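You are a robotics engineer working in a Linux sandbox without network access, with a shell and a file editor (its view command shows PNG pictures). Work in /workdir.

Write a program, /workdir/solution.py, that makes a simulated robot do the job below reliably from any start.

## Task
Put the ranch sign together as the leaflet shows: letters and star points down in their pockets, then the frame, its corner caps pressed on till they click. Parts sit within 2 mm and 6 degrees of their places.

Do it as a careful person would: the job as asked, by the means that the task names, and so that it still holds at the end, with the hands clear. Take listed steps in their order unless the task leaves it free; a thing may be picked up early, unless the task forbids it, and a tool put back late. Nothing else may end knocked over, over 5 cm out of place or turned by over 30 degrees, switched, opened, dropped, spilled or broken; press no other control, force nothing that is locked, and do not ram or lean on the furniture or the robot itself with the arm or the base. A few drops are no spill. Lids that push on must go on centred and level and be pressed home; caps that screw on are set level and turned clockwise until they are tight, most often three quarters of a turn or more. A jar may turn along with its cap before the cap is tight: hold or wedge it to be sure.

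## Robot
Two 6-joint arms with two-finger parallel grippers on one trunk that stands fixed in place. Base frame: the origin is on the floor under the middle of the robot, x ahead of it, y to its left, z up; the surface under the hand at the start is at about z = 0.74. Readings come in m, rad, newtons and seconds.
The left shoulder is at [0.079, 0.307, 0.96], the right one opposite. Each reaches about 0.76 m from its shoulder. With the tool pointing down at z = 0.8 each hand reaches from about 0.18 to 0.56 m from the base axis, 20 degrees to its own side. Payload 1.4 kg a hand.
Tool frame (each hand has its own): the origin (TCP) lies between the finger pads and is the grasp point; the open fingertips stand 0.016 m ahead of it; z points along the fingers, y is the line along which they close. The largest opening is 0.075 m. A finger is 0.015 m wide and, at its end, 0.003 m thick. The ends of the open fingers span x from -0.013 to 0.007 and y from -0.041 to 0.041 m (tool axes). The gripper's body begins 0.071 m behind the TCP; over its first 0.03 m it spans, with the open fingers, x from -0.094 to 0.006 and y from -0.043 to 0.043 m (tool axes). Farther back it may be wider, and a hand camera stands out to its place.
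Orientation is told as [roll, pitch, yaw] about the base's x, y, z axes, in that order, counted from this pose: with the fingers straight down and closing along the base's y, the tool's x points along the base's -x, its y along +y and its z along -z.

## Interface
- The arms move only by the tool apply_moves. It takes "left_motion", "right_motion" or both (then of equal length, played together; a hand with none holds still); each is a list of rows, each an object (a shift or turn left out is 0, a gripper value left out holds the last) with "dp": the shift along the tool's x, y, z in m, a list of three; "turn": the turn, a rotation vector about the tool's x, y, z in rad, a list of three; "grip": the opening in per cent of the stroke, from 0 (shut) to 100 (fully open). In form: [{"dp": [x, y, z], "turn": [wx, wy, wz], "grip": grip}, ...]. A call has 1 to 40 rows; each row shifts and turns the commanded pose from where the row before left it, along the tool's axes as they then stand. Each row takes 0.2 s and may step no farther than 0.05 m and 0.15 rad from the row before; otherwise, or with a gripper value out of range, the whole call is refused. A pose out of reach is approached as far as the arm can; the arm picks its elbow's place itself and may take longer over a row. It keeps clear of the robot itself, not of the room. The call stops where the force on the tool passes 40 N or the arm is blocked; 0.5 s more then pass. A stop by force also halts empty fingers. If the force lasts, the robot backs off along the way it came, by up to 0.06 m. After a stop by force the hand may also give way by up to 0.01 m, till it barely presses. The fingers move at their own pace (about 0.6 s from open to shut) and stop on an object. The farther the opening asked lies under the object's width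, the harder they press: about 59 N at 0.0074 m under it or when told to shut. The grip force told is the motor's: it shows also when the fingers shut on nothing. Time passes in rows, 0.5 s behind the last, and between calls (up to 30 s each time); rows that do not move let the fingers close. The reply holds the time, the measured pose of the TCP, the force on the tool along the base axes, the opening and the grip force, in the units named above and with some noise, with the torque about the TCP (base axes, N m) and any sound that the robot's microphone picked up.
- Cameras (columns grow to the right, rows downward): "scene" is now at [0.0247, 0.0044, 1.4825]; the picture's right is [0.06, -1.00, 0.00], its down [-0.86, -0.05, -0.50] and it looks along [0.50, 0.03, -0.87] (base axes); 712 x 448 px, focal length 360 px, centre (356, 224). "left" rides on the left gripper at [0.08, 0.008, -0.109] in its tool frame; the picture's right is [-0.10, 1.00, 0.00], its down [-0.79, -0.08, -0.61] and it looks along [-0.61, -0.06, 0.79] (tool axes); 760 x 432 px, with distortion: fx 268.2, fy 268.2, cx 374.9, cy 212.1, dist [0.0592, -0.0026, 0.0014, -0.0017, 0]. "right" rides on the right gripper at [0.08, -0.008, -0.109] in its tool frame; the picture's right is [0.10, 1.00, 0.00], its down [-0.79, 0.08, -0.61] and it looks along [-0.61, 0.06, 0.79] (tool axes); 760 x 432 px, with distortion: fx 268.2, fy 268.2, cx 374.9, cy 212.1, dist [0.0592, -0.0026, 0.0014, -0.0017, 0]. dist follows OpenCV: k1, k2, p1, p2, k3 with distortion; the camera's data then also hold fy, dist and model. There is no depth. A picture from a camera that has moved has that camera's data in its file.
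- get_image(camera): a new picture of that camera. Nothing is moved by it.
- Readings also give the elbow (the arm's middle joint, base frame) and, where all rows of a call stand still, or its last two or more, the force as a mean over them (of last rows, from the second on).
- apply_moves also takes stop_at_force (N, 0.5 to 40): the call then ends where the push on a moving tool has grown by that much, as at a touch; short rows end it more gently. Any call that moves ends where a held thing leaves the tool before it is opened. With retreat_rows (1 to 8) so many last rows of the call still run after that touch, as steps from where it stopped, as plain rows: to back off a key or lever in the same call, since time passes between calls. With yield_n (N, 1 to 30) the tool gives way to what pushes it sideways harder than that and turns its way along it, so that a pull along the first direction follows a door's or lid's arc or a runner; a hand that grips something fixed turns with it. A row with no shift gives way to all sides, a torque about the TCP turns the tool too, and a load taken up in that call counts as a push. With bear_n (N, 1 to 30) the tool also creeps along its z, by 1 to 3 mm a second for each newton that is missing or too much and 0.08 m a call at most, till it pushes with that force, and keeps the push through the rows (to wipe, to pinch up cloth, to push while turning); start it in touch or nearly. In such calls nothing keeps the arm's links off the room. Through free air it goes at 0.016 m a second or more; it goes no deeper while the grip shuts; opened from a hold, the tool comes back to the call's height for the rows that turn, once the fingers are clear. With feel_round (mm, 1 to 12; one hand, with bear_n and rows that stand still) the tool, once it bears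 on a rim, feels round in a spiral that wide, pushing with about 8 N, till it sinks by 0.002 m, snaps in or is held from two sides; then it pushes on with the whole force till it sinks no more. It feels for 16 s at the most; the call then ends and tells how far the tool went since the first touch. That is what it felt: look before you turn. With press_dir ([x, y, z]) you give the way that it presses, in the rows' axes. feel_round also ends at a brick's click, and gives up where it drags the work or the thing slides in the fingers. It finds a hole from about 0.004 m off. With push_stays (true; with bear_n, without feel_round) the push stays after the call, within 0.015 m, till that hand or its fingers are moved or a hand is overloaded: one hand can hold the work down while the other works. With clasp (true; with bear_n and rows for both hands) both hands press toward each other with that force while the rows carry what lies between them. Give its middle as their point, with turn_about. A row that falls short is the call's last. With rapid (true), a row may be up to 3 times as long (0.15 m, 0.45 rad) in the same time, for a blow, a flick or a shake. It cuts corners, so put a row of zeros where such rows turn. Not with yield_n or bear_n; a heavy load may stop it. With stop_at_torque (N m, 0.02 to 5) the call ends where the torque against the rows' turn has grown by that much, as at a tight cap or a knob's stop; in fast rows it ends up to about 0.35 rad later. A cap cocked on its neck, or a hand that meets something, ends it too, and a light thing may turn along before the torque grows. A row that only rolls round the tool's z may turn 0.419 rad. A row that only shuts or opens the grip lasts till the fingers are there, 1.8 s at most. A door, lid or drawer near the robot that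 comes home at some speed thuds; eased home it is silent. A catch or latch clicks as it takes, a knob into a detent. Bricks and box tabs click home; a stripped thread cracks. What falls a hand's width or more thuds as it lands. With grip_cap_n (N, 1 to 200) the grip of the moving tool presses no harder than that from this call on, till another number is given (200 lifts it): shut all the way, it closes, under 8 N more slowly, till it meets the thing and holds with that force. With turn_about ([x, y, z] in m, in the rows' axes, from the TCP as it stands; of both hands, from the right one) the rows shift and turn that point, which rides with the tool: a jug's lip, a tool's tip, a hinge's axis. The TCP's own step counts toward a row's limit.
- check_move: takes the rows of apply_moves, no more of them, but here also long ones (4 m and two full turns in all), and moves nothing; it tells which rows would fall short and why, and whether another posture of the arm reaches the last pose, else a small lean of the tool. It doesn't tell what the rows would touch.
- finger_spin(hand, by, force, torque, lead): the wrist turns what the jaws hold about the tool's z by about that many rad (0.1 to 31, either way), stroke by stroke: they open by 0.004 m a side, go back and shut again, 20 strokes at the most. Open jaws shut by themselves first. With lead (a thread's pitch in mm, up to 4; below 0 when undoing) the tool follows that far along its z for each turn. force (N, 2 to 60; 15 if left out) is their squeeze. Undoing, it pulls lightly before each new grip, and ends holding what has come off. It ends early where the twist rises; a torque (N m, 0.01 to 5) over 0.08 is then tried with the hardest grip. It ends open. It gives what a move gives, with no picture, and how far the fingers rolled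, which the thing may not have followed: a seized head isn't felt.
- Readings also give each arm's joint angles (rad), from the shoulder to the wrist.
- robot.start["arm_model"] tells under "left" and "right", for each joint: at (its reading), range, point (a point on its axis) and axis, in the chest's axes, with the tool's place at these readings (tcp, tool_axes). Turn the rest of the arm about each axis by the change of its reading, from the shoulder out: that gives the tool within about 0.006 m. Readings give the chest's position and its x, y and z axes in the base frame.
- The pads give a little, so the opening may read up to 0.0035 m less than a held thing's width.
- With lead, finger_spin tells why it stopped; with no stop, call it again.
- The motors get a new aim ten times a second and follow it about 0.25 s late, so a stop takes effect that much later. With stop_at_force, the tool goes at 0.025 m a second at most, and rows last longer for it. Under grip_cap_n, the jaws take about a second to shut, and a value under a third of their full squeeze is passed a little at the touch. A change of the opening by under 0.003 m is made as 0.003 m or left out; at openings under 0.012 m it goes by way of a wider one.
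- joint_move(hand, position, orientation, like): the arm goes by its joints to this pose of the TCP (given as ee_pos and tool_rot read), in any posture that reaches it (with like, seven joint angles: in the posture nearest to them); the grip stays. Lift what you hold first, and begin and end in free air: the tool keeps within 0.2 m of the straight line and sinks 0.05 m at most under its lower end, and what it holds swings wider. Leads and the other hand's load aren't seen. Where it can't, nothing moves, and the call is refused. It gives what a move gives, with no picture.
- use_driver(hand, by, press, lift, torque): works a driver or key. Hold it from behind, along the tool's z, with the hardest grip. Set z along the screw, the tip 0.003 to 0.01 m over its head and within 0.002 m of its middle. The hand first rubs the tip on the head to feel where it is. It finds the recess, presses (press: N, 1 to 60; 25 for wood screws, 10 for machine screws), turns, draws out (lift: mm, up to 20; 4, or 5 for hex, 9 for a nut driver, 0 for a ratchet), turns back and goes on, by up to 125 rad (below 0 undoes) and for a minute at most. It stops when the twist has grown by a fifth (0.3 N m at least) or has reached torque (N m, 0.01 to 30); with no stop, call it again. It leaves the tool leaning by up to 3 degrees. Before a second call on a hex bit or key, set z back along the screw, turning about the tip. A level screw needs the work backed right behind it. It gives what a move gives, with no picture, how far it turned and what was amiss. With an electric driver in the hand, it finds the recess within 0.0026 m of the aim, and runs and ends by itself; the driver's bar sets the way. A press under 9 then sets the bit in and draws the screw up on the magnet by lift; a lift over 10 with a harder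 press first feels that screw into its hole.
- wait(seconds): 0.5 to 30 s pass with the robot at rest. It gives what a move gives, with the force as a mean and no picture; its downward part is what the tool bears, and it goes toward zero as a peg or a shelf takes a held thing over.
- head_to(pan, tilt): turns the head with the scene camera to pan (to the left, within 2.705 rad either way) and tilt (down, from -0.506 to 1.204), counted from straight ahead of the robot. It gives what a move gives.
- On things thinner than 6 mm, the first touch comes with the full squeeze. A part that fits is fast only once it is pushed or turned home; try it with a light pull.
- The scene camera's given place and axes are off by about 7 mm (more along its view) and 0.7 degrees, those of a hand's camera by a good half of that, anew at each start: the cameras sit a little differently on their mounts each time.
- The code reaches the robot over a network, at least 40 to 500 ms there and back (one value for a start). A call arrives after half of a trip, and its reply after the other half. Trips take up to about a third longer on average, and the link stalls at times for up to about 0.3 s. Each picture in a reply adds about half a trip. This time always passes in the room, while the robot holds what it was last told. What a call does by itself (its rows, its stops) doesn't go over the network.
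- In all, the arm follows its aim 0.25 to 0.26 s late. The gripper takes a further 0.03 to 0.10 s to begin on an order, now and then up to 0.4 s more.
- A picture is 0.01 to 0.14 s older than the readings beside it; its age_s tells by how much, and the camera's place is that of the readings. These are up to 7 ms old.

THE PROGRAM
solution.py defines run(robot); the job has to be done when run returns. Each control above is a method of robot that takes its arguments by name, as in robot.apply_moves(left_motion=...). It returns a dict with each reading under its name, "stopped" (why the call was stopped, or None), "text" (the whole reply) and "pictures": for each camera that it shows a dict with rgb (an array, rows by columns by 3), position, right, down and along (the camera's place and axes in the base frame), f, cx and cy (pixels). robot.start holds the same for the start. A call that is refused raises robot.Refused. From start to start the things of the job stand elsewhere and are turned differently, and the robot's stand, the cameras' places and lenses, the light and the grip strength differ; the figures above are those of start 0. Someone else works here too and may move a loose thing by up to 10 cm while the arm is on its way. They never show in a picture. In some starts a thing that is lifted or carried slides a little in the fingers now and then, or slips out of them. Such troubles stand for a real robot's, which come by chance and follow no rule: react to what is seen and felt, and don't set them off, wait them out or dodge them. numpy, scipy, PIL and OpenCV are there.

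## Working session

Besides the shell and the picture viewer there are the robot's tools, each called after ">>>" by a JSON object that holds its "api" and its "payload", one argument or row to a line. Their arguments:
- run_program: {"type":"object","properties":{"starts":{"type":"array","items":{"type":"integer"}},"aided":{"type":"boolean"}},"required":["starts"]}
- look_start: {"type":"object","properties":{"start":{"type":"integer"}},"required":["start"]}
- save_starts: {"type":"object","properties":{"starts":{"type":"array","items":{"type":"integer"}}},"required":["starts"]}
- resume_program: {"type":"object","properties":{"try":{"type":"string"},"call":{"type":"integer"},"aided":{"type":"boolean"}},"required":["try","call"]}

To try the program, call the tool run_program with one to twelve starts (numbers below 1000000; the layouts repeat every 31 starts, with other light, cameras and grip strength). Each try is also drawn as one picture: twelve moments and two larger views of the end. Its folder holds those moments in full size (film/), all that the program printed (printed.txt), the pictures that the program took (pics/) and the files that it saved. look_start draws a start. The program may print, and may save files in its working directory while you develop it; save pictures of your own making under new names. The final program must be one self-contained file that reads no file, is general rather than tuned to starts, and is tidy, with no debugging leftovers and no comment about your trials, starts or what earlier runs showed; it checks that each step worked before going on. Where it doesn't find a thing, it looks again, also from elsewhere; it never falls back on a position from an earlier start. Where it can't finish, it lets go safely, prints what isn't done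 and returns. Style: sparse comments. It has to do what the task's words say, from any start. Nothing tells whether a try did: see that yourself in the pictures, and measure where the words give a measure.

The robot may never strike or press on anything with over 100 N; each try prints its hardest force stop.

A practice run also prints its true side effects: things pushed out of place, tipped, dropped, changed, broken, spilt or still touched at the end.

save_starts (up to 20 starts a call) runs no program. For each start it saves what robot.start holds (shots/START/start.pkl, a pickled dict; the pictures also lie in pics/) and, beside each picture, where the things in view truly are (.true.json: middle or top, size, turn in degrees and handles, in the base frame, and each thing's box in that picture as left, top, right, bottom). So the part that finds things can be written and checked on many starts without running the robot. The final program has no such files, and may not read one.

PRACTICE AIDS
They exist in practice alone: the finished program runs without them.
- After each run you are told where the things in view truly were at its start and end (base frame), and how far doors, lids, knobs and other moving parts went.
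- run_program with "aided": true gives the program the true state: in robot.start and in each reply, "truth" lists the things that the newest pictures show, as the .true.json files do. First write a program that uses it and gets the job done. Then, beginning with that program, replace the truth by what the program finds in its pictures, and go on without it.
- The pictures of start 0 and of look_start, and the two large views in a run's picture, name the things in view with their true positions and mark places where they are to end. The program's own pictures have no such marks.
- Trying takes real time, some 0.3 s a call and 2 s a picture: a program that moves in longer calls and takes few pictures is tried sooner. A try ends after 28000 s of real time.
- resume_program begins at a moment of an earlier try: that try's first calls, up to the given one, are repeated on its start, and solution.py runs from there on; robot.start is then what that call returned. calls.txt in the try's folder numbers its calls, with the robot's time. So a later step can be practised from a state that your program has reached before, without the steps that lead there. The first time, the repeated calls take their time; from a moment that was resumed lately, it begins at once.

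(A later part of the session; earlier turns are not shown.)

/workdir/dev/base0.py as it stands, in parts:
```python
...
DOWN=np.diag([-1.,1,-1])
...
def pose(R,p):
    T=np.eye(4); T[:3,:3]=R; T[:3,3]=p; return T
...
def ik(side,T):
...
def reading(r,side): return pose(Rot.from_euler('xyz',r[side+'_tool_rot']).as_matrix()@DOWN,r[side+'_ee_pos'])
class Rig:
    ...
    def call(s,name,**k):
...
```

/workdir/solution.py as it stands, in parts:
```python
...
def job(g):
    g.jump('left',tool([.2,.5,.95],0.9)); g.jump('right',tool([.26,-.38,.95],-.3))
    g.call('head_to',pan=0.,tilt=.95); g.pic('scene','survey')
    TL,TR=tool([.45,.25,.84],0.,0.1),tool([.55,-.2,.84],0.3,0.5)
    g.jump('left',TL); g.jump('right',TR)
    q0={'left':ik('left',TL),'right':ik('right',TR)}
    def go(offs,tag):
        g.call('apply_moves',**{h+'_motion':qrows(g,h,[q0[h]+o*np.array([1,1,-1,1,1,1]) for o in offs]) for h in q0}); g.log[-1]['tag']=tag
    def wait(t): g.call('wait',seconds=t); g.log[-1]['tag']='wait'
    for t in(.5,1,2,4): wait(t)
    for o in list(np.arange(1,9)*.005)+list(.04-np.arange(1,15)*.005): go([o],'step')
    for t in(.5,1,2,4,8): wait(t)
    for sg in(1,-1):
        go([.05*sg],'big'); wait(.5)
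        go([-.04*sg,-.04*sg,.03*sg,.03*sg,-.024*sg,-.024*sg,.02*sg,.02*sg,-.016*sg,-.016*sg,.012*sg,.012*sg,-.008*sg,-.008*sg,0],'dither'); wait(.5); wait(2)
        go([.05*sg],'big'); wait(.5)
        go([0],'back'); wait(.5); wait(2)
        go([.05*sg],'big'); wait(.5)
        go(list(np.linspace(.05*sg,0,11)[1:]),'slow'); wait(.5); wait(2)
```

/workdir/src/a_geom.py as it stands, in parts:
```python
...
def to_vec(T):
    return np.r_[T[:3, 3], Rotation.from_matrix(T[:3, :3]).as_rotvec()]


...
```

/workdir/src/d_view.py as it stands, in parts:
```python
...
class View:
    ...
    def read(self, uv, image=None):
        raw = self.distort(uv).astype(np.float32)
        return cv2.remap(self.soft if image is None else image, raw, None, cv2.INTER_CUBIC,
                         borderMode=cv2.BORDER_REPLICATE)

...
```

```bash
cd /workdir; cat > dev/f1.py <<'EOF'
from common import *
import base0
for s in (7,11,17,19,12,26,2,6):
    L=pickle.load(open(f'runs/007_start{s}/log.pkl','rb'))
    for h in('left','right'):
        E=[];Q=[];t=[];F=[]
        for l in L[5:]:
            q=base0.ik(h,base0.reading(l['reply'],h)); qc=base0.ik(h,l['cmd'][h]); E.append(qc-q); Q.append(q); t.append(l['reply']['clock']); F.append(l['reply'][h+'_contact_force'])
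        E=np.array(E)*1000;Q=np.array(Q)*1000
        if s==7:
            for i in range(len(E)): print(h[0],round(t[i],1),E[i].round(1),(Q[i]-Q[0]).round(1),F[i])
        up,dn=E[10:13].mean(0),E[24:27].mean(0)
        print(s,h,'half',((up-dn)/2).round(1),'mid',((up+dn)/2).round(1),'end',E[-1].round(1))
EOF
python dev/f1.py
```

```text
l 7.0 [  3.8  14.4 -12.8  10.    4.   -3.3] [0. 0. 0. 0. 0. 0.] [-2.4, -0.1, -0.1]
l 8.2 [  4.   13.8 -12.4  10.1   4.   -3.1] [-0.2  0.5 -0.5 -0.1  0.  -0.2] [-3.4, 0.2, 0.9]
l 9.8 [  4.   13.7 -11.4   9.2   4.   -3.1] [-0.2  0.6 -1.5  0.8  0.  -0.2] [-1.6, -0.7, 0.1]
l 12.4 [  3.7  13.1 -10.2   8.7   4.   -3.4] [ 0.1  1.3 -2.6  1.3 -0.   0.1] [-1.3, 0.8, -0.3]
l 17.0 [  3.1  13.4 -10.7   9.8   3.8  -2. ] [ 0.7  1.  -2.2  0.2  0.3 -1.3] [-2.2, -0.2, -0.5]
l 17.9 [ 1.1 13.4 -9.6  6.7  8.8  1. ] [ 7.8  6.  -8.2  8.3  0.2  0.7] [-1.4, 0.1, -0.2]
l 18.7 [  3.6  15.2 -11.7   8.9   5.1   5.6] [ 10.2   9.1 -11.2  11.1   8.9   1.1] [-1.7, -0.6, -0.1]
l 19.5 [-0.  10.4 -8.4  5.3  9.7  6.1] [ 18.9  19.  -19.5  19.7   9.3   5.6] [-2.3, 0.2, 0.2]
l 20.4 [ 2.2 12.7 -5.2  4.   5.6  2.4] [ 21.6  21.6 -27.6  26.   18.5  14.3] [-0.6, 0.3, -0.2]
l 21.2 [ 0.2  6.7 -1.9 -1.3 10.3  2.5] [ 28.6  32.7 -36.   36.3  18.7  19.2] [-3.5, -0.1, 0.1]
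l 22.0 [ 4.6 12.2 -6.3  3.6  4.   9. ] [ 29.2  32.2 -36.5  36.4  30.   17.7] [-1.9, 0.0, 0.3]
l 22.8 [  1.7  16.7 -11.    9.    9.6   7.1] [ 37.1  32.7 -36.8  36.   29.5  24.6] [-1.2, -0.1, 0.1]
l 23.7 [ 2.2  9.8 -8.   5.2  5.9  9.7] [ 41.7  44.6 -44.8  44.8  38.2  27.1] [-1.5, -0.3, 0.4]
l 24.5 [ 1.1  6.  -0.9  0.   1.8  1.5] [ 37.8  43.4 -47.   45.   37.2  30.2] [1.7, -0.4, 0.0]
l 25.3 [-2.3 -0.1  4.1 -5.7 -2.  -3.8] [ 36.1  44.5 -46.9  45.7  36.   30.5] [-0.6, 0.8, 0.3]
l 26.2 [ -4.9  -4.6  10.1 -11.   -3.3  -6.4] [ 33.7  44.  -47.9  46.   32.3  28.2] [-0.3, 0.7, -0.7]
l 27.0 [-3.9 -7.3 10.3 -6.5 -6.1 -8.6] [ 27.8  41.7 -43.2  36.5  30.1  25.3] [2.6, -0.2, -0.1]
l 27.9 [ -2.5 -12.7   9.9  -7.7  -8.6  -5.2] [ 21.4  42.1 -37.7  32.7  27.6  16.9] [1.8, 0.6, -0.5]
l 28.8 [ -4.  -14.3   5.3  -4.5  -4.8  -8.7] [ 17.9  38.7 -28.1  24.5  18.8  15.4] [2.4, -0.5, 0.1]
l 29.7 [ -2.4 -19.9  12.  -10.9 -10.3  -7.1] [ 11.3  39.2 -29.8  25.9  19.3   8.8] [2.7, -0.2, -0.2]
l 30.5 [ -3.1 -20.1  12.5 -10.8  -2.3  -6.9] [  7.   34.5 -25.4  20.7   6.3   3.6] [2.3, 0.8, -0.5]
l 31.4 [ -4.4 -23.5  14.1 -12.1  -7.8  -8.3] [  3.3  32.9 -22.   17.1   6.8  -0. ] [2.4, -0.8, -0.8]
l 32.2 [ -3.2 -17.    5.3  -4.9  -6.4  -8.1] [-3.  21.4 -8.2  4.9  0.4 -5.2] [1.8, 0.2, -0.7]
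l 33.0 [ -5.2 -19.6  10.8  -8.8  -2.9 -12.1] [-6.  19.  -8.7  3.8 -8.1 -6.1] [3.4, -0.2, -0.5]
l 34.0 [ -2.4 -22.6  13.5 -11.4  -9.3  -5.5] [-13.7  17.   -6.3   1.4  -6.7 -17.8] [3.8, 0.5, -0.7]
l 34.9 [ -4.  -24.9  15.8 -13.2  -5.8  -9.1] [-17.1  14.3  -3.6  -1.8 -15.2 -19.2] [2.3, 0.1, -0.2]
l 35.8 [ -5.  -17.4   5.3  -2.5  -5.7 -12.3] [-21.1   1.7  11.9 -17.5 -20.3 -21. ] [2.2, 0.7, -0.1]
l 36.9 [ -5.  -17.4   5.3  -2.5  -5.7 -12.3] [-21.1   1.7  11.9 -17.5 -20.3 -21. ] [2.0, -1.2, -0.3]
l 38.5 [ -4.8 -17.    4.8  -2.3  -5.7 -12. ] [-21.4   1.4  12.4 -17.7 -20.3 -21.3] [2.5, 0.3, -0.4]
l 41.2 [ -4.4 -16.7   4.6  -2.5  -5.5 -13.6] [-21.8   1.   12.6 -17.5 -20.5 -19.7] [2.2, -0.2, -0.1]
l 45.8 [ -4.1 -16.2   4.3  -2.6  -5.6 -13.4] [-22.1   0.6  12.9 -17.4 -20.4 -19.9] [1.8, -0.2, -0.7]
l 54.4 [ -4.1 -15.6   3.7  -2.3  -3.6 -13.4] [-22.    0.   13.5 -17.7 -22.4 -19.9] [1.7, -0.5, -0.7]
7 left half [  3.3  17.3 -10.    7.5   6.7   8.8] mid [-0.5 -4.4  1.5 -1.6 -0.2 -0.2] end [ -4.1 -15.6   3.7  -2.3  -3.6 -13.4]
r 7.0 [ -6.5  11.1 -14.2   8.2  13.1 -12.1] [0. 0. 0. 0. 0. 0.] [-0.5, 0.6, 0.1]
r 8.2 [ -6.3  10.  -13.2   7.2  11.1 -11.9] [-0.2  1.1 -1.   1.   2.  -0.2] [-3.1, -0.1, 0.3]
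r 9.8 [ -6.   10.6 -14.1   8.5  10.9 -11.6] [-0.5  0.5 -0.  -0.3  2.2 -0.5] [-2.8, -0.3, 0.2]
r 12.4 [ -5.7  10.1 -12.8   7.7  10.7 -11.4] [-0.8  1.  -1.3  0.5  2.4 -0.7] [-1.8, -0.3, 0.1]
r 17.0 [ -4.9   9.7 -10.8   6.   10.3 -10.7] [-1.6  1.5 -3.4  2.1  2.8 -1.4] [-1.8, -0.5, 0.3]
r 17.9 [ -2.2  15.3 -16.5  10.7  11.5  -7.7] [ 0.7  0.8 -2.7  2.5  6.6  0.6] [-2.2, -0.2, 0.2]
r 18.7 [-1.2 14.3 -7.7  2.4  9.9 -2.4] [  4.6   6.9 -16.5  15.8  13.2   0.3] [-2.6, -0.4, 0.2]
r 19.5 [  1.1  15.6 -12.3   6.2   9.    1.3] [  7.3  10.5 -16.9  17.   19.1   1.6] [-2.2, -0.1, -0.3]
r 20.4 [  1.8  16.7 -17.6   8.9   7.7   6.3] [ 11.7  14.4 -16.6  19.3  25.4   1.6] [-2.0, -0.6, 0.4]
r 21.2 [  2.5  15.9 -13.5   6.6  10.9   5.9] [ 15.9  20.3 -25.7  26.6  27.2   7. ] [-3.1, 0.0, 0.6]
r 22.0 [  4.2  14.9 -12.3   6.5   3.8   8.2] [ 19.3  26.2 -31.9  31.7  39.3   9.7] [-3.3, -1.2, -0.2]
r 22.8 [  4.3  14.4 -10.7   5.6   6.8   6.4] [ 24.2  31.7 -38.5  37.6  41.3  16.5] [-3.1, -0.8, 0.9]
r 23.7 [ 4.5 10.8 -2.7 -0.8  7.3  5.5] [ 29.   40.4 -51.5  49.   45.8  22.4] [-2.8, -1.4, 0.6]
r 24.5 [1.5 7.  3.  0.4 3.8 0.3] [ 27.   39.2 -52.2  42.8  44.3  22.6] [2.5, 0.5, 0.0]
r 25.3 [ 0.1  1.9  6.  -2.7 -2.4 -2.4] [ 23.4  39.2 -50.2  40.9  45.5  20.3] [-1.4, -0.3, 0.6]
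r 26.2 [-1.  -3.5 10.7 -6.  -4.2 -3.9] [ 19.5  39.6 -49.9  39.2  42.3  16.8] [0.3, 1.3, -0.5]
r 27.0 [-2.2 -7.8  3.  -0.  -7.9 -5.6] [ 15.7  38.9 -37.2  28.2  41.   13.5] [1.2, -0.2, 1.1]
r 27.9 [ -3.1 -15.5   7.1  -0.4  -8.1  -2.5] [ 11.6  41.6 -36.3  23.6  36.2   5.4] [-0.1, 0.7, 0.2]
r 28.8 [ -4.6 -15.4   0.2   3.9  -7.   -6.3] [  8.   36.6 -24.4  14.3  30.1   4.2] [3.0, 1.1, -1.1]
r 29.7 [ -5.8 -18.6   4.6  -1.7  -1.6  -4.5] [  4.3  34.7 -23.8  14.9  19.7  -2.6] [1.5, 0.5, -0.7]
r 30.5 [ -4.4 -18.3   7.7  -7.   -6.4  -4.7] [ -2.2  29.5 -21.9  15.2  19.5  -7.4] [5.6, 0.8, -1.5]
r 31.4 [ -5.8 -15.2   0.6  -1.6  -6.6  -5.2] [ -5.7  21.4  -9.8   4.8  14.7 -11.9] [5.1, 1.0, -1.0]
r 32.2 [ -4.3 -14.8   3.5  -4.5  -6.8  -9.1] [-12.2  15.9  -7.7   2.6   9.9 -13. ] [2.9, 0.6, -1.4]
r 33.0 [ -4.2 -15.8   2.8  -2.3  -8.1  -5.5] [-17.3  11.9  -2.   -4.5   6.2 -21.6] [-0.1, 0.8, -0.9]
r 34.0 [ -1.7 -14.5  -0.4   2.4  -7.5  -2.6] [-24.8   5.6   6.2 -14.2   0.6 -29.5] [1.2, -0.6, -1.0]
r 34.9 [ -3.3 -18.6   5.2  -3.1  -4.2  -2.9] [-28.2   4.7   5.6 -13.7  -7.7 -34.2] [2.3, 0.6, -0.3]
r 35.8 [ -4.3 -19.    8.3  -8.1  -4.4  -6.4] [-32.2   0.1   7.5 -13.7 -12.5 -35.7] [1.4, 1.2, 0.2]
r 36.9 [ -3.3 -20.4  11.2  -9.5  -4.9  -5.5] [-33.2   1.5   4.6 -12.3 -12.  -36.6] [1.0, 1.0, -0.5]
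r 38.5 [ -3.3 -19.9  10.7  -9.6  -4.9  -5.5] [-33.2   1.    5.1 -12.2 -12.  -36.6] [1.5, 0.5, 0.7]
r 41.2 [ -3.1 -19.7  10.8  -9.9  -5.   -5.3] [-33.4   0.8   5.  -11.9 -11.9 -36.8] [1.5, 0.4, -0.5]
r 45.8 [ -2.7 -19.4  10.8 -10.1  -5.2  -4.9] [-33.8   0.5   5.  -11.7 -11.7 -37.2] [1.7, -0.3, 0.3]
r 54.4 [ -2.8 -17.9   9.4 -10.   -3.2  -5.1] [-33.7  -1.    6.4 -11.8 -13.7 -37. ] [1.4, 0.6, -0.3]
7 right half [ 3.7 15.4 -6.5  3.3  5.7  5.3] mid [ 0.6 -2.  -2.1  0.4  0.3  1.4] end [ -2.8 -17.9   9.4 -10.   -3.2  -5.1]
11 left half [ 3.3 13.4 -4.6  3.   6.7  8.1] mid [-0.8 -5.2  2.7 -2.2  0.1 -0.9] end [ -2.6 -13.4   1.8  -1.9  -6.1  -9.9]
11 right half [ 3.8 16.2 -9.9  5.7  5.3  5.7] mid [-0.2 -2.8  0.7 -2.6 -0.4  0.1] end [ -2.6 -16.3   7.5  -7.1  -5.6  -6.8]
17 left half [ 3.1 16.6 -8.9  5.  10.   6. ] mid [-0.2 -4.   0.2 -0.6 -1.6 -2.4] end [ -1.7 -21.   11.6  -9.8 -10.2 -10.9]
17 right half [ 4.3 16.4 -8.8  5.9  9.3  7.2] mid [-0.4 -2.4 -3.4  1.6  0.2 -0.4] end [ -2.5 -13.3  -3.8   3.   -7.9  -5.1]
19 left half [  6.   15.4 -10.2   9.1   7.8   6.4] mid [ 0.  -1.3 -1.5 -1.8  0.  -1.4] end [ -3.6 -15.    7.8 -13.5  -7.4  -6.8]
19 right half [ 3.9 13.4 -5.   2.8  7.1  6.7] mid [ 1.  -4.4  0.3  0.1 -1.   1.4] end [ -2.8 -15.4   2.9  -3.   -3.6  -5.2]
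12 left half [  5.   15.4 -11.7   8.1   7.    8.6] mid [ 1.8 -1.9 -1.7  0.9  1.4  2.9] end [ -2.8 -16.6  11.5 -11.   -4.5  -3. ]
12 right half [ 3.6 15.6 -4.2  2.6  6.1  5.5] mid [-0.3 -0.8 -5.5  4.7  0.7 -0.4] end [ -2.6 -14.8   0.4  -2.2  -3.5  -5. ]
26 left half [  4.6  18.6 -13.6  10.2   8.2   6.7] mid [-0.4 -5.2  5.3 -4.9 -0.9  0.6] end [ -4.9 -21.1  17.1 -15.7  -7.5  -7.1]
26 right half [  3.8  19.2 -12.5   8.6   9.4   7.4] mid [ 0.  -0.6 -2.2 -1.5 -1.6 -0.1] end [ -2.1 -17.7   5.4  -6.9  -8.5  -4.4]
2 left half [  4.3  16.  -10.4   8.4   6.2   9.1] mid [-0.1 -4.3  1.9 -3.   0.4 -0.5] end [ -2.7 -15.6   6.6  -7.7  -8.2  -5. ]
2 right half [ 4.6 15.2 -6.2  4.5  7.4  5.7] mid [ 0.4 -3.3 -0.5 -0.   0.6  1.6] end [ -2.8 -13.2   1.   -1.4  -5.2  -2.8]
6 left half [ 5.7 15.4 -8.2  6.3  8.5  7. ] mid [ 0.4 -3.8  2.7 -3.4  0.2  0.2] end [ -5.1 -14.6   6.8  -6.9  -8.   -9.3]
6 right half [ 4.9 17.3 -9.1  6.6  6.6  5.8] mid [ 0.3 -1.2 -5.7  4.  -0.5  0.7] end [ -1.  -15.7  -1.2  -0.2  -8.3  -5.3]
```

```bash
cd /workdir; python - <<'EOF'
s=open('solution.py').read()
i=s.index("    for t in(.5,1,2,4): wait(t)")
s=s[:i]+'''    rng=np.random.default_rng(1)
    lin=lambda a,b,n:list(np.linspace(a,b,n+1)[1:])
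    pats=dict(fast=lin(0,.03,1)+[.03]+lin(.03,0,1)+[0],
      mid=lin(0,.05,2)+[.05]+lin(.05,0,2)+[0],
      slow=lin(0,.05,2)+[.05]+lin(.05,0,6)+[0],
      vslow=lin(0,.05,2)+[.05]+lin(.05,0,16)+[0],
      dith=[.025,.025,0,-.022,-.022,.019,.019,-.016,-.016,.013,.013,-.01,-.01,.007,.007,-.004,0,0],
      dith1=[.022,-.021,.02,-.019,.018,-.017,.016,-.014,.012,-.01,.008,-.006,.003,0,0])
    sc=np.array([.6,1,1,1,1,1])
    for name,p in pats.items():
        for k in range(7):
            d=rng.uniform(-.003,.003,6)
            go([o*sc+d for o in p],name)
'''
open('solution.py','w').write(s)
EOF
cat > dev/f2.py <<'EOF'
from common import *
import base0
for run in sorted(glob.glob('runs/008_*')):
    L=pickle.load(open(run+'/log.pkl','rb'))
    for h in('left','right'):
        for tag in('fast','mid','slow','vslow','dith','dith1'):
            E=[];P=[]
            for l in L:
                if l.get('tag')!=tag: continue
                T=base0.reading(l['reply'],h); E.append(base0.ik(h,l['cmd'][h])-base0.ik(h,T)); P.append(T[:3,3]-l['cmd'][h][:3,3])
            E=np.array(E[1:])*1000;P=np.array(P[1:])*1000
            print(run[-2:],h[0],tag.ljust(5),E.mean(0).round(1),E.std(0).round(1),P.mean(0).round(1),P.std(0).round(2))
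EOF
```

```text
(no output)
```

>>> {"api": "run_program", "payload": {
  "starts": [29,18]
}}

```text
start 29: the program ran to its end; ended at 140 s after 48 calls; force stops 0; side effects: none; picture: runs/008_start29/film.png
truly, at the start (base frame, m): wooden r letter middle [0.739, -0.162, 0.749], turned -149.0 degrees; wooden a letter middle [0.314, -0.033, 0.749], turned -43.0 degrees; wooden n letter middle [0.368, -0.24, 0.749], turned 76.0 degrees; wooden c letter middle [0.365, -0.15, 0.749], turned 132.0 degrees; wooden h letter middle [0.34, -0.303, 0.749], turned -89.0 degrees; star point middle [0.54, -0.348, 0.751], turned -77.0 degrees; star point middle [0.633, -0.285, 0.751], turned 132.0 degrees; star point middle [0.581, -0.415, 0.751], turned 114.0 degrees; star point middle [0.503, -0.216, 0.751], turned 95.0 degrees; star point middle [0.287, -0.162, 0.751], turned -143.0 degrees; short frame rail middle [0.453, 0.328, 0.748], turned -10.0 degrees; long frame rail middle [0.545, 0.445, 0.748], turned 4.0 degrees; short frame rail middle [0.47, 0.393, 0.748], turned 1.0 degrees; long frame rail middle [0.49, 0.597, 0.748], turned -144.0 degrees; corner cap middle [0.399, -0.294, 0.748], turned 9.0 degrees; corner cap middle [0.497, -0.148, 0.748], turned 171.0 degrees
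truly, at the end (base frame, m): wooden r letter middle [0.739, -0.162, 0.749], turned -149.0 degrees; wooden a letter middle [0.314, -0.033, 0.749], turned -43.0 degrees; wooden n letter middle [0.368, -0.24, 0.749], turned 76.0 degrees; wooden c letter middle [0.365, -0.15, 0.749], turned 132.0 degrees; wooden h letter middle [0.34, -0.303, 0.749], turned -89.0 degrees; star point middle [0.54, -0.348, 0.751], turned -77.0 degrees; star point middle [0.633, -0.285, 0.751], turned 132.0 degrees; star point middle [0.581, -0.415, 0.751], turned 114.0 degrees; star point middle [0.503, -0.216, 0.751], turned 95.0 degrees; star point middle [0.287, -0.162, 0.751], turned -143.0 degrees; short frame rail middle [0.453, 0.328, 0.748], turned -10.0 degrees; long frame rail middle [0.545, 0.445, 0.748], turned 4.0 degrees; short frame rail middle [0.47, 0.393, 0.748], turned 1.0 degrees; long frame rail middle [0.49, 0.597, 0.748], turned -144.0 degrees; corner cap middle [0.399, -0.294, 0.748], turned 9.0 degrees; corner cap middle [0.497, -0.148, 0.748], turned 171.0 degrees
real 191.85045766830444

start 18: the program ran to its end; ended at 142 s after 48 calls; force stops 0; side effects: none; picture: runs/008_start18/film.png
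truly, at the start (base frame, m): wooden r letter middle [0.384, -0.327, 0.749], turned 11.0 degrees; wooden a letter middle [0.39, -0.083, 0.749], turned -76.0 degrees; wooden n letter middle [0.616, -0.35, 0.749], turned -33.0 degrees; wooden c letter middle [0.304, -0.051, 0.749], turned -106.0 degrees; wooden h letter middle [0.737, -0.191, 0.749], turned 139.0 degrees; star point middle [0.501, -0.23, 0.751], turned 90.0 degrees; star point middle [0.299, -0.127, 0.751], turned -147.0 degrees; star point middle [0.324, -0.242, 0.751], turned -82.0 degrees; star point middle [0.574, -0.164, 0.751], turned 72.0 degrees; star point middle [0.471, -0.388, 0.751], turned 36.0 degrees; short frame rail middle [0.493, 0.387, 0.748], turned 4.0 degrees; long frame rail middle [0.505, 0.645, 0.748], turned -168.0 degrees; short frame rail middle [0.495, 0.457, 0.748], turned 1.0 degrees; long frame rail middle [0.561, 0.534, 0.748], turned -11.0 degrees; corner cap middle [0.399, -0.188, 0.748], turned 100.0 degrees; corner cap middle [0.386, -0.14, 0.748], turned -153.0 degrees
truly, at the end (base frame, m): wooden r letter middle [0.384, -0.327, 0.749], turned 11.0 degrees; wooden a letter middle [0.39, -0.083, 0.749], turned -76.0 degrees; wooden n letter middle [0.616, -0.35, 0.749], turned -33.0 degrees; wooden c letter middle [0.304, -0.051, 0.749], turned -106.0 degrees; wooden h letter middle [0.737, -0.191, 0.749], turned 139.0 degrees; star point middle [0.501, -0.23, 0.751], turned 90.0 degrees; star point middle [0.299, -0.127, 0.751], turned -147.0 degrees; star point middle [0.324, -0.242, 0.751], turned -82.0 degrees; star point middle [0.574, -0.164, 0.751], turned 72.0 degrees; star point middle [0.471, -0.388, 0.751], turned 36.0 degrees; short frame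 rail middle [0.493, 0.387, 0.748], turned 4.0 degrees; long frame rail middle [0.505, 0.645, 0.748], turned -168.0 degrees; short frame rail middle [0.495, 0.457, 0.748], turned 1.0 degrees; long frame rail middle [0.561, 0.534, 0.748], turned -11.0 degrees; corner cap middle [0.399, -0.188, 0.748], turned 100.0 degrees; corner cap middle [0.386, -0.14, 0.748], turned -153.0 degrees
real 195.3095564842224
```

```bash
cd /workdir; python dev/f2.py
```

```text
18 l fast  [ -4.6 -16.8  11.3  -7.2  -5.   -6.7] [2.4 1.6 5.4 3.8 1.4 2.3] [ 0.3  2.9 -3.7] [0.94 1.17 1.12]
18 l mid   [ -3.8 -22.    8.7  -9.4  -8.4  -7.3] [1.1 2.9 4.9 4.3 3.5 3.1] [-1.7  3.4 -6.1] [0.41 0.73 0.65]
18 l slow  [ -2.1 -21.4  11.3 -10.1  -8.4  -6.7] [1.4 1.6 3.  3.  1.8 2.4] [-1.   2.7 -5.4] [0.32 0.46 0.31]
18 l vslow [  0.2 -18.2  12.2 -12.3  -8.2  -2.3] [1.5 1.7 4.  4.  2.1 2.2] [-1.   1.5 -3.9] [0.29 0.57 0.7 ]
18 l dith  [ 5.2  0.8 -0.9 -5.   0.8  5. ] [0.8 2.3 1.6 2.7 1.  2.3] [-1.7 -2.2  0.2] [0.62 0.33 0.8 ]
18 l dith1 [ 3.9 -3.   2.9 -6.8  0.8  1.9] [1.1 1.2 1.7 1.1 1.4 1.2] [-1.3 -1.6 -0.3] [0.32 0.47 0.42]
18 r fast  [ -5.5 -16.5   9.1  -7.6  -3.8  -6.7] [1.4 1.5 2.1 1.8 1.8 1.5] [-1.6  3.4 -5.7] [0.49 0.72 0.87]
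18 r mid   [ -5.3 -19.7   4.2  -9.7  -6.1  -8.5] [1.6 2.9 5.4 5.3 2.6 1.1] [-4.1  3.3 -8.8] [0.92 0.6  1.23]
18 r slow  [ -5.6 -19.2   8.8 -12.3  -4.4  -8.5] [1.5 3.  3.2 2.6 3.1 2.3] [-3.1  3.3 -7.4] [0.35 0.57 0.8 ]
18 r vslow [ -2.7 -18.9   7.  -10.   -8.7  -4.6] [1.2 1.4 3.1 2.8 1.8 2.7] [-3.   2.5 -7.5] [0.42 0.44 0.49]
18 r dith  [ 1.4 -0.2 -1.2 -4.6 -0.3  2.7] [0.9 2.8 2.5 3.3 1.4 2.2] [-1.3 -1.  -0.8] [0.42 0.4  0.86]
18 r dith1 [ 0.6  1.9 -5.  -2.2 -0.4  2.7] [0.8 1.1 1.8 1.8 1.2 0.6] [-1.8 -0.7 -0.8] [0.36 0.4  0.53]
29 l fast  [ -5.3 -16.5   7.3  -6.1  -5.9  -6.5] [1.4 1.1 3.7 2.9 0.9 1.9] [-0.7  3.4 -4.5] [0.63 0.46 1.05]
29 l mid   [ -3.5 -23.2   8.9  -9.3  -7.9  -8. ] [2.  2.4 2.6 2.8 2.5 2.2] [-1.8  3.3 -6.5] [0.33 0.49 0.66]
29 l slow  [ -3.6 -16.5   5.8  -4.2  -6.9  -8.2] [1.3 1.5 1.5 1.7 1.1 1.3] [-0.8  3.  -4.8] [0.2  0.46 0.45]
29 l vslow [ -0.  -17.1  11.8 -11.8  -7.6  -3.7] [1.  4.4 4.9 4.7 2.1 2.2] [-0.9  1.6 -3.6] [0.3  0.62 0.77]
29 l dith  [ 5.6  1.7  1.4 -7.8  0.5  5.9] [0.9 1.4 2.1 1.5 1.1 2.2] [-1.5 -2.4  1.1] [0.57 0.42 0.67]
29 l dith1 [ 4.8 -1.   3.2 -6.8  0.9  3.5] [1.1 1.8 2.2 1.  1.9 0.7] [-1.  -2.1  0.4] [0.59 0.37 0.36]
29 r fast  [ -5.6 -17.9   9.7  -9.6  -4.6  -5.6] [0.9 1.8 4.2 3.5 2.3 1.9] [-2.1  3.5 -6.3] [0.54 0.59 0.85]
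29 r mid   [ -3.2 -22.4   8.  -10.   -6.9  -6.5] [0.6 3.1 5.4 4.2 1.7 2.3] [-3.1  2.5 -8.9] [0.7  0.22 1.03]
29 r slow  [ -5.6 -18.3   6.8  -9.7  -4.1  -8.5] [1.1 2.  2.  3.2 2.  2. ] [-3.1  3.3 -7.3] [0.5  0.42 0.66]
29 r vslow [ -2.7 -19.3   8.9  -9.9  -8.6  -3.5] [1.6 1.  2.  2.4 3.1 3.2] [-2.4  2.5 -7.2] [0.26 0.57 0.35]
29 r dith  [ 0.1  0.  -0.7 -3.4  0.1  1.5] [1.  1.1 3.1 2.7 0.7 1.5] [-1.  -0.3 -0.5] [0.91 0.52 1.19]
29 r dith1 [-0.2 -0.3 -5.8  0.   1.2  1.2] [1.  1.3 1.1 2.9 1.3 1.2] [-1.8 -0.5 -1.9] [0.5  0.32 0.49]
```

```bash
cd /workdir; cat > dev/f3.py <<'EOF'
from common import *
import base0
L=pickle.load(open('runs/007_start7/log.pkl','rb')); h='left'
for l in L[5:]:
    r=l['reply']; T=base0.reading(r,h); q=base0.ik(h,T); j=np.array(r[h+'_joint angles']); qc=base0.ik(h,l['cmd'][h])
    qj=np.array([-j[0],j[1],j[3],j[4],j[5]-np.pi/2,j[6]])
    if l is L[5]: print(q,j)
    print(((qc-q)*1000).round(0),((abs(qj)-abs(q))*1000).round(0),((T[:3,3]-l['cmd'][h][:3,3])*1000).round(1),(to_vec(pose(T[:3,:3]@l['cmd'][h][:3,:3].T))[3:]*1000).round(0), (np.array(r[h+'_ee_pos'])*1000).round(1), r[h+'_tool_rot'])
EOF
python dev/f3.py
```

```text
[-0.1231  0.6215  1.5482  0.8611  0.0079 -0.1154] [0.124 0.621 0.    1.55  0.86  1.578 0.115]
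[  4.  14. -13.  10.   4.  -3.] [ 1. -0.  2. -1. -1. -0.] [-0.4 -2.   2.4] [ -5. -11.  -8.] [449.6 248.  842.4] [-0.005, -0.111, -0.007]
[  4.  14. -12.  10.   4.  -3.] [ 1. -1.  2. -1. -1. -1.] [-0.3 -2.1  2.3] [ -5. -11.  -8.] [449.7 247.9 842.3] [-0.005, -0.111, -0.007]
[  4.  14. -11.   9.   4.  -3.] [ 1. -1.  1. -2. -1. -1.] [-0.2 -2.1  2.5] [ -5. -11.  -8.] [449.8 247.9 842.5] [-0.005, -0.111, -0.007]
[  4.  13. -10.   9.   4.  -3.] [-1. -2.  2. -2. -1. -0.] [ 0.  -2.   2.5] [ -5. -11.  -8.] [450.  248.  842.5] [-0.005, -0.111, -0.007]
[  3.  13. -11.  10.   4.  -2.] [-0. -1.  2. -1. -1. -2.] [ 0.2 -1.8  2.5] [ -5. -12.  -6.] [450.2 248.2 842.5] [-0.005, -0.112, -0.005]
[  1.  13. -10.   7.   9.   1.] [-0.  1. -1.  2.  1.  0.] [-0.2 -1.9  2.8] [-10.  -9.  -1.] [450.  251.1 842.1] [-0.004, -0.105, 0.0]
[  4.  15. -12.   9.   5.   6.] [ 0.  1. -1.  1.  0. -1.] [-0.1 -2.5  3. ] [ -7. -12.   1.] [450.2 253.5 841.6] [0.005, -0.103, 0.002]
[-0. 10. -8.  5. 10.  6.] [ 1.  1. -2.  0.  0.  0.] [-0.4 -1.8  2. ] [-11.  -6.   5.] [450.1 257.2 839.9] [0.007, -0.093, 0.006]
[ 2. 13. -5.  4.  6.  2.] [-0. -1. -1. -0. -0. -0.] [ 0.6 -2.   3.5] [ -7. -11.  -0.] [451.2 260.1 840.8] [0.017, -0.093, 0.0]
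[ 0.  7. -2. -1. 10.  3.] [-0. -1.  1. -0. -0. -0.] [-0.3 -1.9  2.1] [-11.  -3.   2.] [450.4 263.2 838.7] [0.019, -0.08, 0.002]
[ 5. 12. -6.  4.  4.  9.] [-1.  0. -1. -1. -2. -2.] [ 0.  -2.9  3.1] [-6. -9.  4.] [450.8 265.2 839. ] [0.03, -0.082, 0.004]
[  2.  17. -11.   9.  10.   7.] [-0. -0. -0. -0. -1. -2.] [ 0.4 -2.6  3.6] [-11. -14.   5.] [451.2 268.5 838.9] [0.03, -0.082, 0.005]
[ 2. 10. -8.  5.  6. 10.] [ 1.  1.  1.  0. -1.  1.] [-0.3 -2.2  1.8] [-7. -7.  7.] [450.5 271.9 836.4] [0.04, -0.07, 0.007]
[ 1.  6. -1.  0.  2.  2.] [ 1.  0. -0. -0. -2.  1.] [ 0.4 -0.8  2. ] [-2. -5.  0.] [451.2 270.3 837.3] [0.039, -0.073, 0.0]
[-2. -0.  4. -6. -2. -4.] [ 0. -1. -0. -1.  1.  1.] [0.  1.4 1. ] [ 2.  2. -1.] [450.8 269.5 836.9] [0.038, -0.071, -0.002]
[ -5.  -5.  10. -11.  -3.  -6.] [-0. -0.  1. -1.  0. -0.] [0.3 2.7 0.7] [ 4.  5. -1.] [451.  267.8 837.3] [0.034, -0.072, -0.002]
[-4. -7. 10. -6. -6. -9.] [-1.  2. -4.  3.  0.  1.] [ 1.2  2.8 -0.4] [ 7.  3. -4.] [451.8 264.9 836.9] [0.031, -0.079, -0.005]
[ -3. -13.  10.  -8.  -9.  -5.] [-1.  1. -0.  0. -0. -1.] [ 0.1  2.7 -2.4] [10. 10. -2.] [450.6 261.7 835.5] [0.028, -0.077, -0.003]
[ -4. -14.   5.  -5.  -5.  -9.] [-0. -0. -0. -1.  1.  1.] [-0.8  2.9 -4.1] [ 7. 13. -4.] [449.5 258.9 834.5] [0.019, -0.078, -0.005]
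[ -2. -20.  12. -11. -10.  -7.] [ 0. -1.  2. -2.  1. -1.] [-0.8  3.1 -4.6] [13. 18. -4.] [449.4 256.1 834.7] [0.019, -0.078, -0.005]
[ -3. -20.  13. -11.  -2.  -7.] [ 1.  0.  1. -2.  2.  1.] [-0.7  2.  -4.6] [ 5. 18. -4.] [449.3 252.  835.4] [0.005, -0.082, -0.004]
[ -4. -24.  14. -12.  -8.  -8.] [ 0. -0. -1.  2.  2. -0.] [-0.7  3.5 -5.5] [11. 20. -3.] [449.1 250.5 835.2] [0.005, -0.084, -0.004]
[ -3. -17.   5.  -5.  -6.  -8.] [-0.  1. -1.  1.  1. -1.] [-1.2  2.8 -5.1] [ 9. 16. -4.] [448.4 246.8 836.3] [-0.003, -0.093, -0.005]
[ -5. -20.  11.  -9.  -3. -12.] [-0.  1. -1.  1. -0.  0.] [-0.5  3.1 -4.8] [ 6. 17. -7.] [448.8 244.1 837.3] [-0.012, -0.096, -0.007]
[ -2. -23.  13. -11.  -9.  -5.] [-1.  1. -1. -1.  1. -0.] [-0.6  2.8 -5.4] [13. 19. -2.] [448.4 240.8 837.5] [-0.012, -0.098, -0.003]
[ -4. -25.  16. -13.  -6.  -9.] [-0. -1.  0.  1. -1. -1.] [-0.5  3.1 -5.7] [10. 21. -4.] [448.2 238.  837.9] [-0.021, -0.1, -0.005]
[ -5. -17.   5.  -2.  -6. -12.] [-1.  2. -1.  1.  1. -0.] [-0.4  3.6 -5.3] [ 9. 13. -6.] [448.  235.5 839. ] [-0.028, -0.112, -0.007]
[ -5. -17.   5.  -2.  -6. -12.] [-1.  2. -1.  1.  1. -0.] [-0.4  3.6 -5.3] [ 9. 13. -6.] [448.  235.5 839. ] [-0.028, -0.112, -0.007]
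[ -5. -17.   5.  -2.  -6. -12.] [ 0.  2. -2.  2.  1. -1.] [-0.5  3.5 -5.3] [ 9. 13. -6.] [447.9 235.4 839. ] [-0.028, -0.112, -0.007]
[ -4. -17.   5.  -2.  -6. -14.] [ 0.  1. -2.  1.  1.  1.] [-0.6  3.4 -5.2] [ 9. 13. -8.] [447.8 235.3 839.1] [-0.028, -0.112, -0.009]
[ -4. -16.   4.  -3.  -6. -13.] [-0.  1. -1.  1.  1.  1.] [-0.7  3.3 -5.1] [ 9. 13. -8.] [447.7 235.2 839.2] [-0.028, -0.112, -0.009]
[ -4. -16.   4.  -2.  -4. -13.] [-0. -0. -2.  2. -1.  1.] [-0.8  3.  -5. ] [ 7. 13. -9.] [447.6 234.9 839.3] [-0.03, -0.112, -0.009]
```

```bash
cd /workdir; cat > dev/f4.py <<'EOF'
from common import *
import base0
from base0 import DOWN
def rnd(T,dp,dr):
    e=Rotation.from_matrix(T[:3,:3]@DOWN).as_euler('xyz')
    return pose(Rotation.from_euler('xyz',np.round(e/dr)*dr).as_matrix()@DOWN,np.round(T[:3,3]/dp)*dp)
for dp,dr in((1e-9,1e-9),(1e-9,.01),(.001,.01),(.0005,.01),(.001,1e-9)):
  S={}
  for run in sorted(glob.glob('runs/008_*')):
    L=pickle.load(open(run+'/log.pkl','rb'))
    for h in('left','right'):
        for tag in('fast','mid','slow','vslow','dith','dith1'):
            E=[];P=[]
            for l in L:
                if l.get('tag')!=tag: continue
                C=rnd(l['cmd'][h],dp,dr)
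                T=base0.reading(l['reply'],h); E.append(base0.ik(h,C)-base0.ik(h,T)); P.append(T[:3,3]-C[:3,3])
            E=np.array(E[1:])*1000;P=np.array(P[1:])*1000
            S.setdefault(tag,[]).append(np.r_[E.std(0),P.std(0)])
  print(dp,dr)
  for t in S: print('  ',t.ljust(5),np.mean(S[t],0).round(2))
L=pickle.load(open('runs/007_start7/log.pkl','rb')); h='left'
for l in L[5:]:
    C=rnd(l['cmd'][h],.001,.01); T=base0.reading(l['reply'],h); print(((base0.ik(h,C)-base0.ik(h,T))*1000).round(1),((base0.ik(h,C)-base0.ik(h,L[5]['cmd'][h]))*1000).round(1))
EOF
python dev/f4.py
```

```text
1e-09 1e-09
   fast  [1.5  1.51 3.85 2.97 1.61 1.92 0.65 0.73 0.97]
   mid   [1.31 2.8  4.58 4.14 2.57 2.19 0.59 0.51 0.89]
   slow  [1.32 2.01 2.45 2.62 1.99 1.99 0.34 0.48 0.56]
   vslow [1.33 2.13 3.48 3.5  2.26 2.55 0.32 0.55 0.58]
   dith  [0.91 1.9  2.33 2.56 1.05 2.01 0.63 0.42 0.88]
   dith1 [0.98 1.34 1.7  1.69 1.45 0.92 0.44 0.39 0.45]
1e-09 0.01
   fast  [1.81 1.65 4.3  4.27 3.32 2.77 0.65 0.73 0.97]
   mid   [1.42 3.87 6.47 5.75 3.2  3.01 0.59 0.51 0.89]
   slow  [1.34 2.47 3.02 3.87 2.08 2.11 0.34 0.48 0.56]
   vslow [1.41 2.16 3.32 3.51 2.35 3.23 0.32 0.55 0.58]
   dith  [1.08 3.27 5.7  6.26 2.64 2.25 0.63 0.42 0.88]
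   dith1 [1.2  1.89 4.08 4.73 2.24 3.18 0.44 0.39 0.45]
0.001 0.01
   fast  [1.93 2.   4.45 4.11 3.33 2.9  0.66 0.78 0.84]
   mid   [1.48 3.61 6.08 5.65 3.22 3.01 0.52 0.51 0.88]
   slow  [1.32 2.65 3.2  3.74 2.12 2.37 0.47 0.51 0.52]
   vslow [1.4  2.06 3.28 3.48 2.38 3.35 0.33 0.52 0.55]
   dith  [1.17 3.06 5.91 6.59 2.66 2.49 0.68 0.44 0.83]
   dith1 [1.41 2.14 4.57 4.68 2.26 3.23 0.51 0.54 0.42]
0.0005 0.01
   fast  [1.71 1.62 4.42 4.38 3.33 2.74 0.68 0.69 0.97]
   mid   [1.41 4.18 6.87 5.87 3.18 2.96 0.64 0.55 0.92]
   slow  [1.57 2.73 3.35 3.87 2.15 2.06 0.36 0.53 0.57]
   vslow [1.6  2.25 3.32 3.45 2.38 3.21 0.39 0.61 0.6 ]
   dith  [1.11 3.42 5.61 6.09 2.64 2.15 0.61 0.42 0.89]
   dith1 [1.18 1.83 3.88 4.6  2.22 3.09 0.45 0.37 0.47]
0.001 1e-09
   fast  [1.67 1.58 4.01 2.93 1.63 1.85 0.66 0.78 0.84]
   mid   [1.37 2.69 4.54 4.23 2.62 2.31 0.52 0.51 0.88]
   slow  [1.26 2.1  2.54 2.42 2.   2.09 0.47 0.51 0.52]
   vslow [1.34 2.15 3.31 3.22 2.27 2.53 0.33 0.52 0.55]
   dith  [1.08 2.04 3.05 2.92 1.1  2.23 0.68 0.44 0.83]
   dith1 [1.24 1.6  2.95 2.3  1.41 1.08 0.51 0.54 0.42]
[  3.8  14.4 -12.8  10.    4.   -3.3] [0. 0. 0. 0. 0. 0.]
[  4.   13.8 -12.4  10.1   4.   -3.1] [0. 0. 0. 0. 0. 0.]
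[  4.   13.7 -11.4   9.2   4.   -3.1] [0. 0. 0. 0. 0. 0.]
[  3.7  13.1 -10.2   8.7   4.   -3.4] [0. 0. 0. 0. 0. 0.]
[  3.1  13.4 -10.7   9.8   3.8  -2. ] [0. 0. 0. 0. 0. 0.]
[-0.8  9.5 -2.3 -0.7 13.4 -0.9] [ 3.2  1.1  2.4 -2.4  9.6  3.1]
[  4.3  14.3 -11.7  10.7   2.9   6.2] [ 10.7   9.1 -10.   11.8   7.8  10.5]
[-1.2  5.6 -1.  -0.4 12.2  4.8] [13.9 10.2 -7.6  9.3 17.5 13.6]
[ 3.8 16.1 -9.7  6.7  1.4  3.6] [ 21.6  23.4 -24.5  22.7  15.8  21.3]
[-0.1  4.9 -0.9 -3.  10.8  1.9] [ 24.7  23.2 -24.   23.3  25.5  24.4]
[  2.9  16.  -12.7   9.3   8.3   6.7] [ 28.2  33.8 -36.4  35.8  34.3  27.8]
[ 2.  15.9 -8.7  5.4  8.4  6.9] [ 35.3  34.2 -32.7  31.4  33.8  34.8]
[  0.9  13.2 -15.   12.2   8.6   7.8] [ 38.7  43.5 -47.   47.   42.8  38.2]
[ 1.3  5.1  1.4 -3.5  0.7  1.3] [ 35.3  34.2 -32.7  31.4  33.8  34.8]
[-4.1  3.7 -2.3  0.   2.3 -6.1] [ 28.2  33.8 -36.4  35.8  34.3  27.8]
[ -5.2  -6.4  11.1 -12.7  -2.7  -7.1] [ 24.7  23.2 -24.   23.3  25.5  24.4]
[ -2.4  -3.9   5.9  -3.8 -10.3  -7.3] [ 21.6  23.4 -24.5  22.7  15.8  21.3]
[ -3.7 -17.5  17.3 -13.4  -6.1  -6.5] [13.9 10.2 -7.6  9.3 17.5 13.6]
[ -3.3 -15.3   5.3  -2.7  -7.   -8.2] [ 10.7   9.1 -10.   11.8   7.8  10.5]
[ -4.3 -23.7  19.4 -18.3  -5.7  -9. ] [ 3.2  1.1  2.4 -2.4  9.6  3.1]
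[ -3.1 -20.1  12.5 -10.8  -2.3  -6.9] [0. 0. 0. 0. 0. 0.]
[ -2.6 -19.6   6.8  -4.8 -12.4  -6.4] [-3.2 -1.1 -2.4  2.3 -9.6 -3.1]
[ -3.9 -15.8   5.   -6.9  -3.9  -8.7] [-10.8  -8.8   9.7 -12.   -7.6 -10.6]
[ -4.4 -18.2   9.2  -6.   -5.  -11.2] [-14.2 -13.5  13.4 -12.2 -17.1 -14. ]
[ -4.3 -25.1  16.7 -14.5  -4.1  -6.9] [-21.9 -22.5  23.2 -23.1 -14.8 -21.5]
[ -4.1 -23.4  11.6  -9.3  -5.1  -8.8] [-25.1 -23.4  20.8 -21.1 -24.3 -24.6]
[ -4.2 -23.   15.8 -12.5  -7.9 -10.9] [-29.2 -35.6  40.5 -40.  -32.3 -28.6]
[ -4.2 -23.   15.8 -12.5  -7.9 -10.9] [-29.2 -35.6  40.5 -40.  -32.3 -28.6]
[ -4.  -22.7  15.2 -12.3  -8.  -10.6] [-29.2 -35.6  40.5 -40.  -32.3 -28.6]
[ -3.6 -22.3  15.  -12.5  -7.8 -12.2] [-29.2 -35.6  40.5 -40.  -32.3 -28.6]
[ -3.3 -21.8  14.7 -12.6  -7.8 -11.9] [-29.2 -35.6  40.5 -40.  -32.3 -28.6]
[ -3.4 -21.3  14.2 -12.3  -5.8 -12. ] [-29.2 -35.6  40.5 -40.  -32.3 -28.6]
```

```bash
cd /workdir; python - <<'EOF'
s=open('solution.py').read()
i=s.index("    rng=np.random.default_rng(1)")
s=s[:i]+'''    def st(a,b,tag,n):
        for k in range(n):
            for h,r in(('left',a),('right',b)):
                g.cmd[h]=g.cmd[h]@pose(Rot.from_rotvec(r.get('turn',[0,0,0])).as_matrix(),r.get('dp',[0,0,0]))
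            g.call('apply_moves',left_motion=[a],right_motion=[b]); g.log[-1]['tag']=tag
    st(dict(turn=[0,0,.03]),dict(turn=[.03,0,0]),'pre',1)
    st(dict(turn=[0,0,.002]),dict(turn=[.002,0,0]),'rz/rx',22)
    st(dict(turn=[0,.03,0]),dict(dp=[0,.01,0]),'pre',1)
    st(dict(turn=[0,.002,0]),dict(dp=[0,.0003,0]),'ry/y',22)
    st(dict(dp=[0,0,.012]),dict(dp=[.01,0,0]),'pre',1)
    st(dict(dp=[0,0,.0003]),dict(dp=[.0003,0,0]),'z/x',22)
'''
open('solution.py','w').write(s)
EOF
cat > dev/f5.py <<'EOF'
from common import *
import base0
L=pickle.load(open(glob.glob('runs/009_*')[0]+'/log.pkl','rb'))
for l in L[5:]:
    o=[l['tag'].ljust(6)]
    for h in('left','right'):
        r=l['reply']; C=l['cmd'][h]
        o+=[(C[:3,3]*1000).round(1),(Rotation.from_matrix(C[:3,:3]@base0.DOWN).as_euler('xyz')*1000).round(0).astype(int),(np.array(r[h+'_ee_pos'])*1000).round(1),(np.array(r[h+'_tool_rot'])*1000).round(0).astype(int),'|']
    print(*o)
EOF
```

```text
(no output)
```

>>> {"api": "run_program", "payload": {
  "starts": [3]
}}

```text
start 3: the program ran to its end; ended at 66 s after 75 calls; force stops 0; side effects: none; picture: runs/009_start3/film.png
truly, at the start (base frame, m): wooden r letter middle [0.292, -0.487, 0.749], turned 48.0 degrees; wooden a letter middle [0.5, -0.335, 0.749], turned -173.0 degrees; wooden n letter middle [0.287, -0.35, 0.749], turned 87.0 degrees; wooden c letter middle [0.263, -0.093, 0.749], turned -55.0 degrees; wooden h letter middle [0.399, -0.21, 0.749], turned 86.0 degrees; star point middle [0.365, -0.398, 0.751], turned 55.0 degrees; star point middle [0.278, -0.263, 0.751], turned 104.0 degrees; star point middle [0.708, -0.373, 0.751], turned -14.0 degrees; star point middle [0.566, -0.458, 0.751], turned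 102.0 degrees; star point middle [0.425, -0.441, 0.751], turned 174.0 degrees; short frame rail middle [0.367, 0.231, 0.748], turned 168.0 degrees; long frame rail middle [0.506, 0.359, 0.748], turned 8.0 degrees; short frame rail middle [0.42, 0.293, 0.748], turned 1.0 degrees; long frame rail middle [0.441, 0.489, 0.748], turned -160.0 degrees; corner cap middle [0.48, -0.402, 0.748], turned -107.0 degrees; corner cap middle [0.507, -0.215, 0.748], turned 90.0 degrees
truly, at the end (base frame, m): wooden r letter middle [0.292, -0.487, 0.749], turned 48.0 degrees; wooden a letter middle [0.5, -0.335, 0.749], turned -173.0 degrees; wooden n letter middle [0.287, -0.35, 0.749], turned 87.0 degrees; wooden c letter middle [0.263, -0.093, 0.749], turned -55.0 degrees; wooden h letter middle [0.399, -0.21, 0.749], turned 86.0 degrees; star point middle [0.365, -0.398, 0.751], turned 55.0 degrees; star point middle [0.278, -0.263, 0.751], turned 104.0 degrees; star point middle [0.708, -0.373, 0.751], turned -14.0 degrees; star point middle [0.566, -0.458, 0.751], turned 102.0 degrees; star point middle [0.425, -0.441, 0.751], turned 174.0 degrees; short frame rail middle [0.367, 0.231, 0.748], turned 168.0 degrees; long frame rail middle [0.506, 0.359, 0.748], turned 8.0 degrees; short frame rail middle [0.42, 0.293, 0.748], turned 1.0 degrees; long frame rail middle [0.441, 0.489, 0.748], turned -160.0 degrees; corner cap middle [0.48, -0.402, 0.748], turned -107.0 degrees; corner cap middle [0.507, -0.215, 0.748], turned 90.0 degrees
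real 65.0639100074768
```

```bash
cd /workdir; python dev/f5.py
```

```text
Traceback (most recent call last):
  File "/workdir/dev/f5.py", line 5, in <module>
    o=[l['tag'].ljust(6)]
       ~^^^^^^^
KeyError: 'tag'
```

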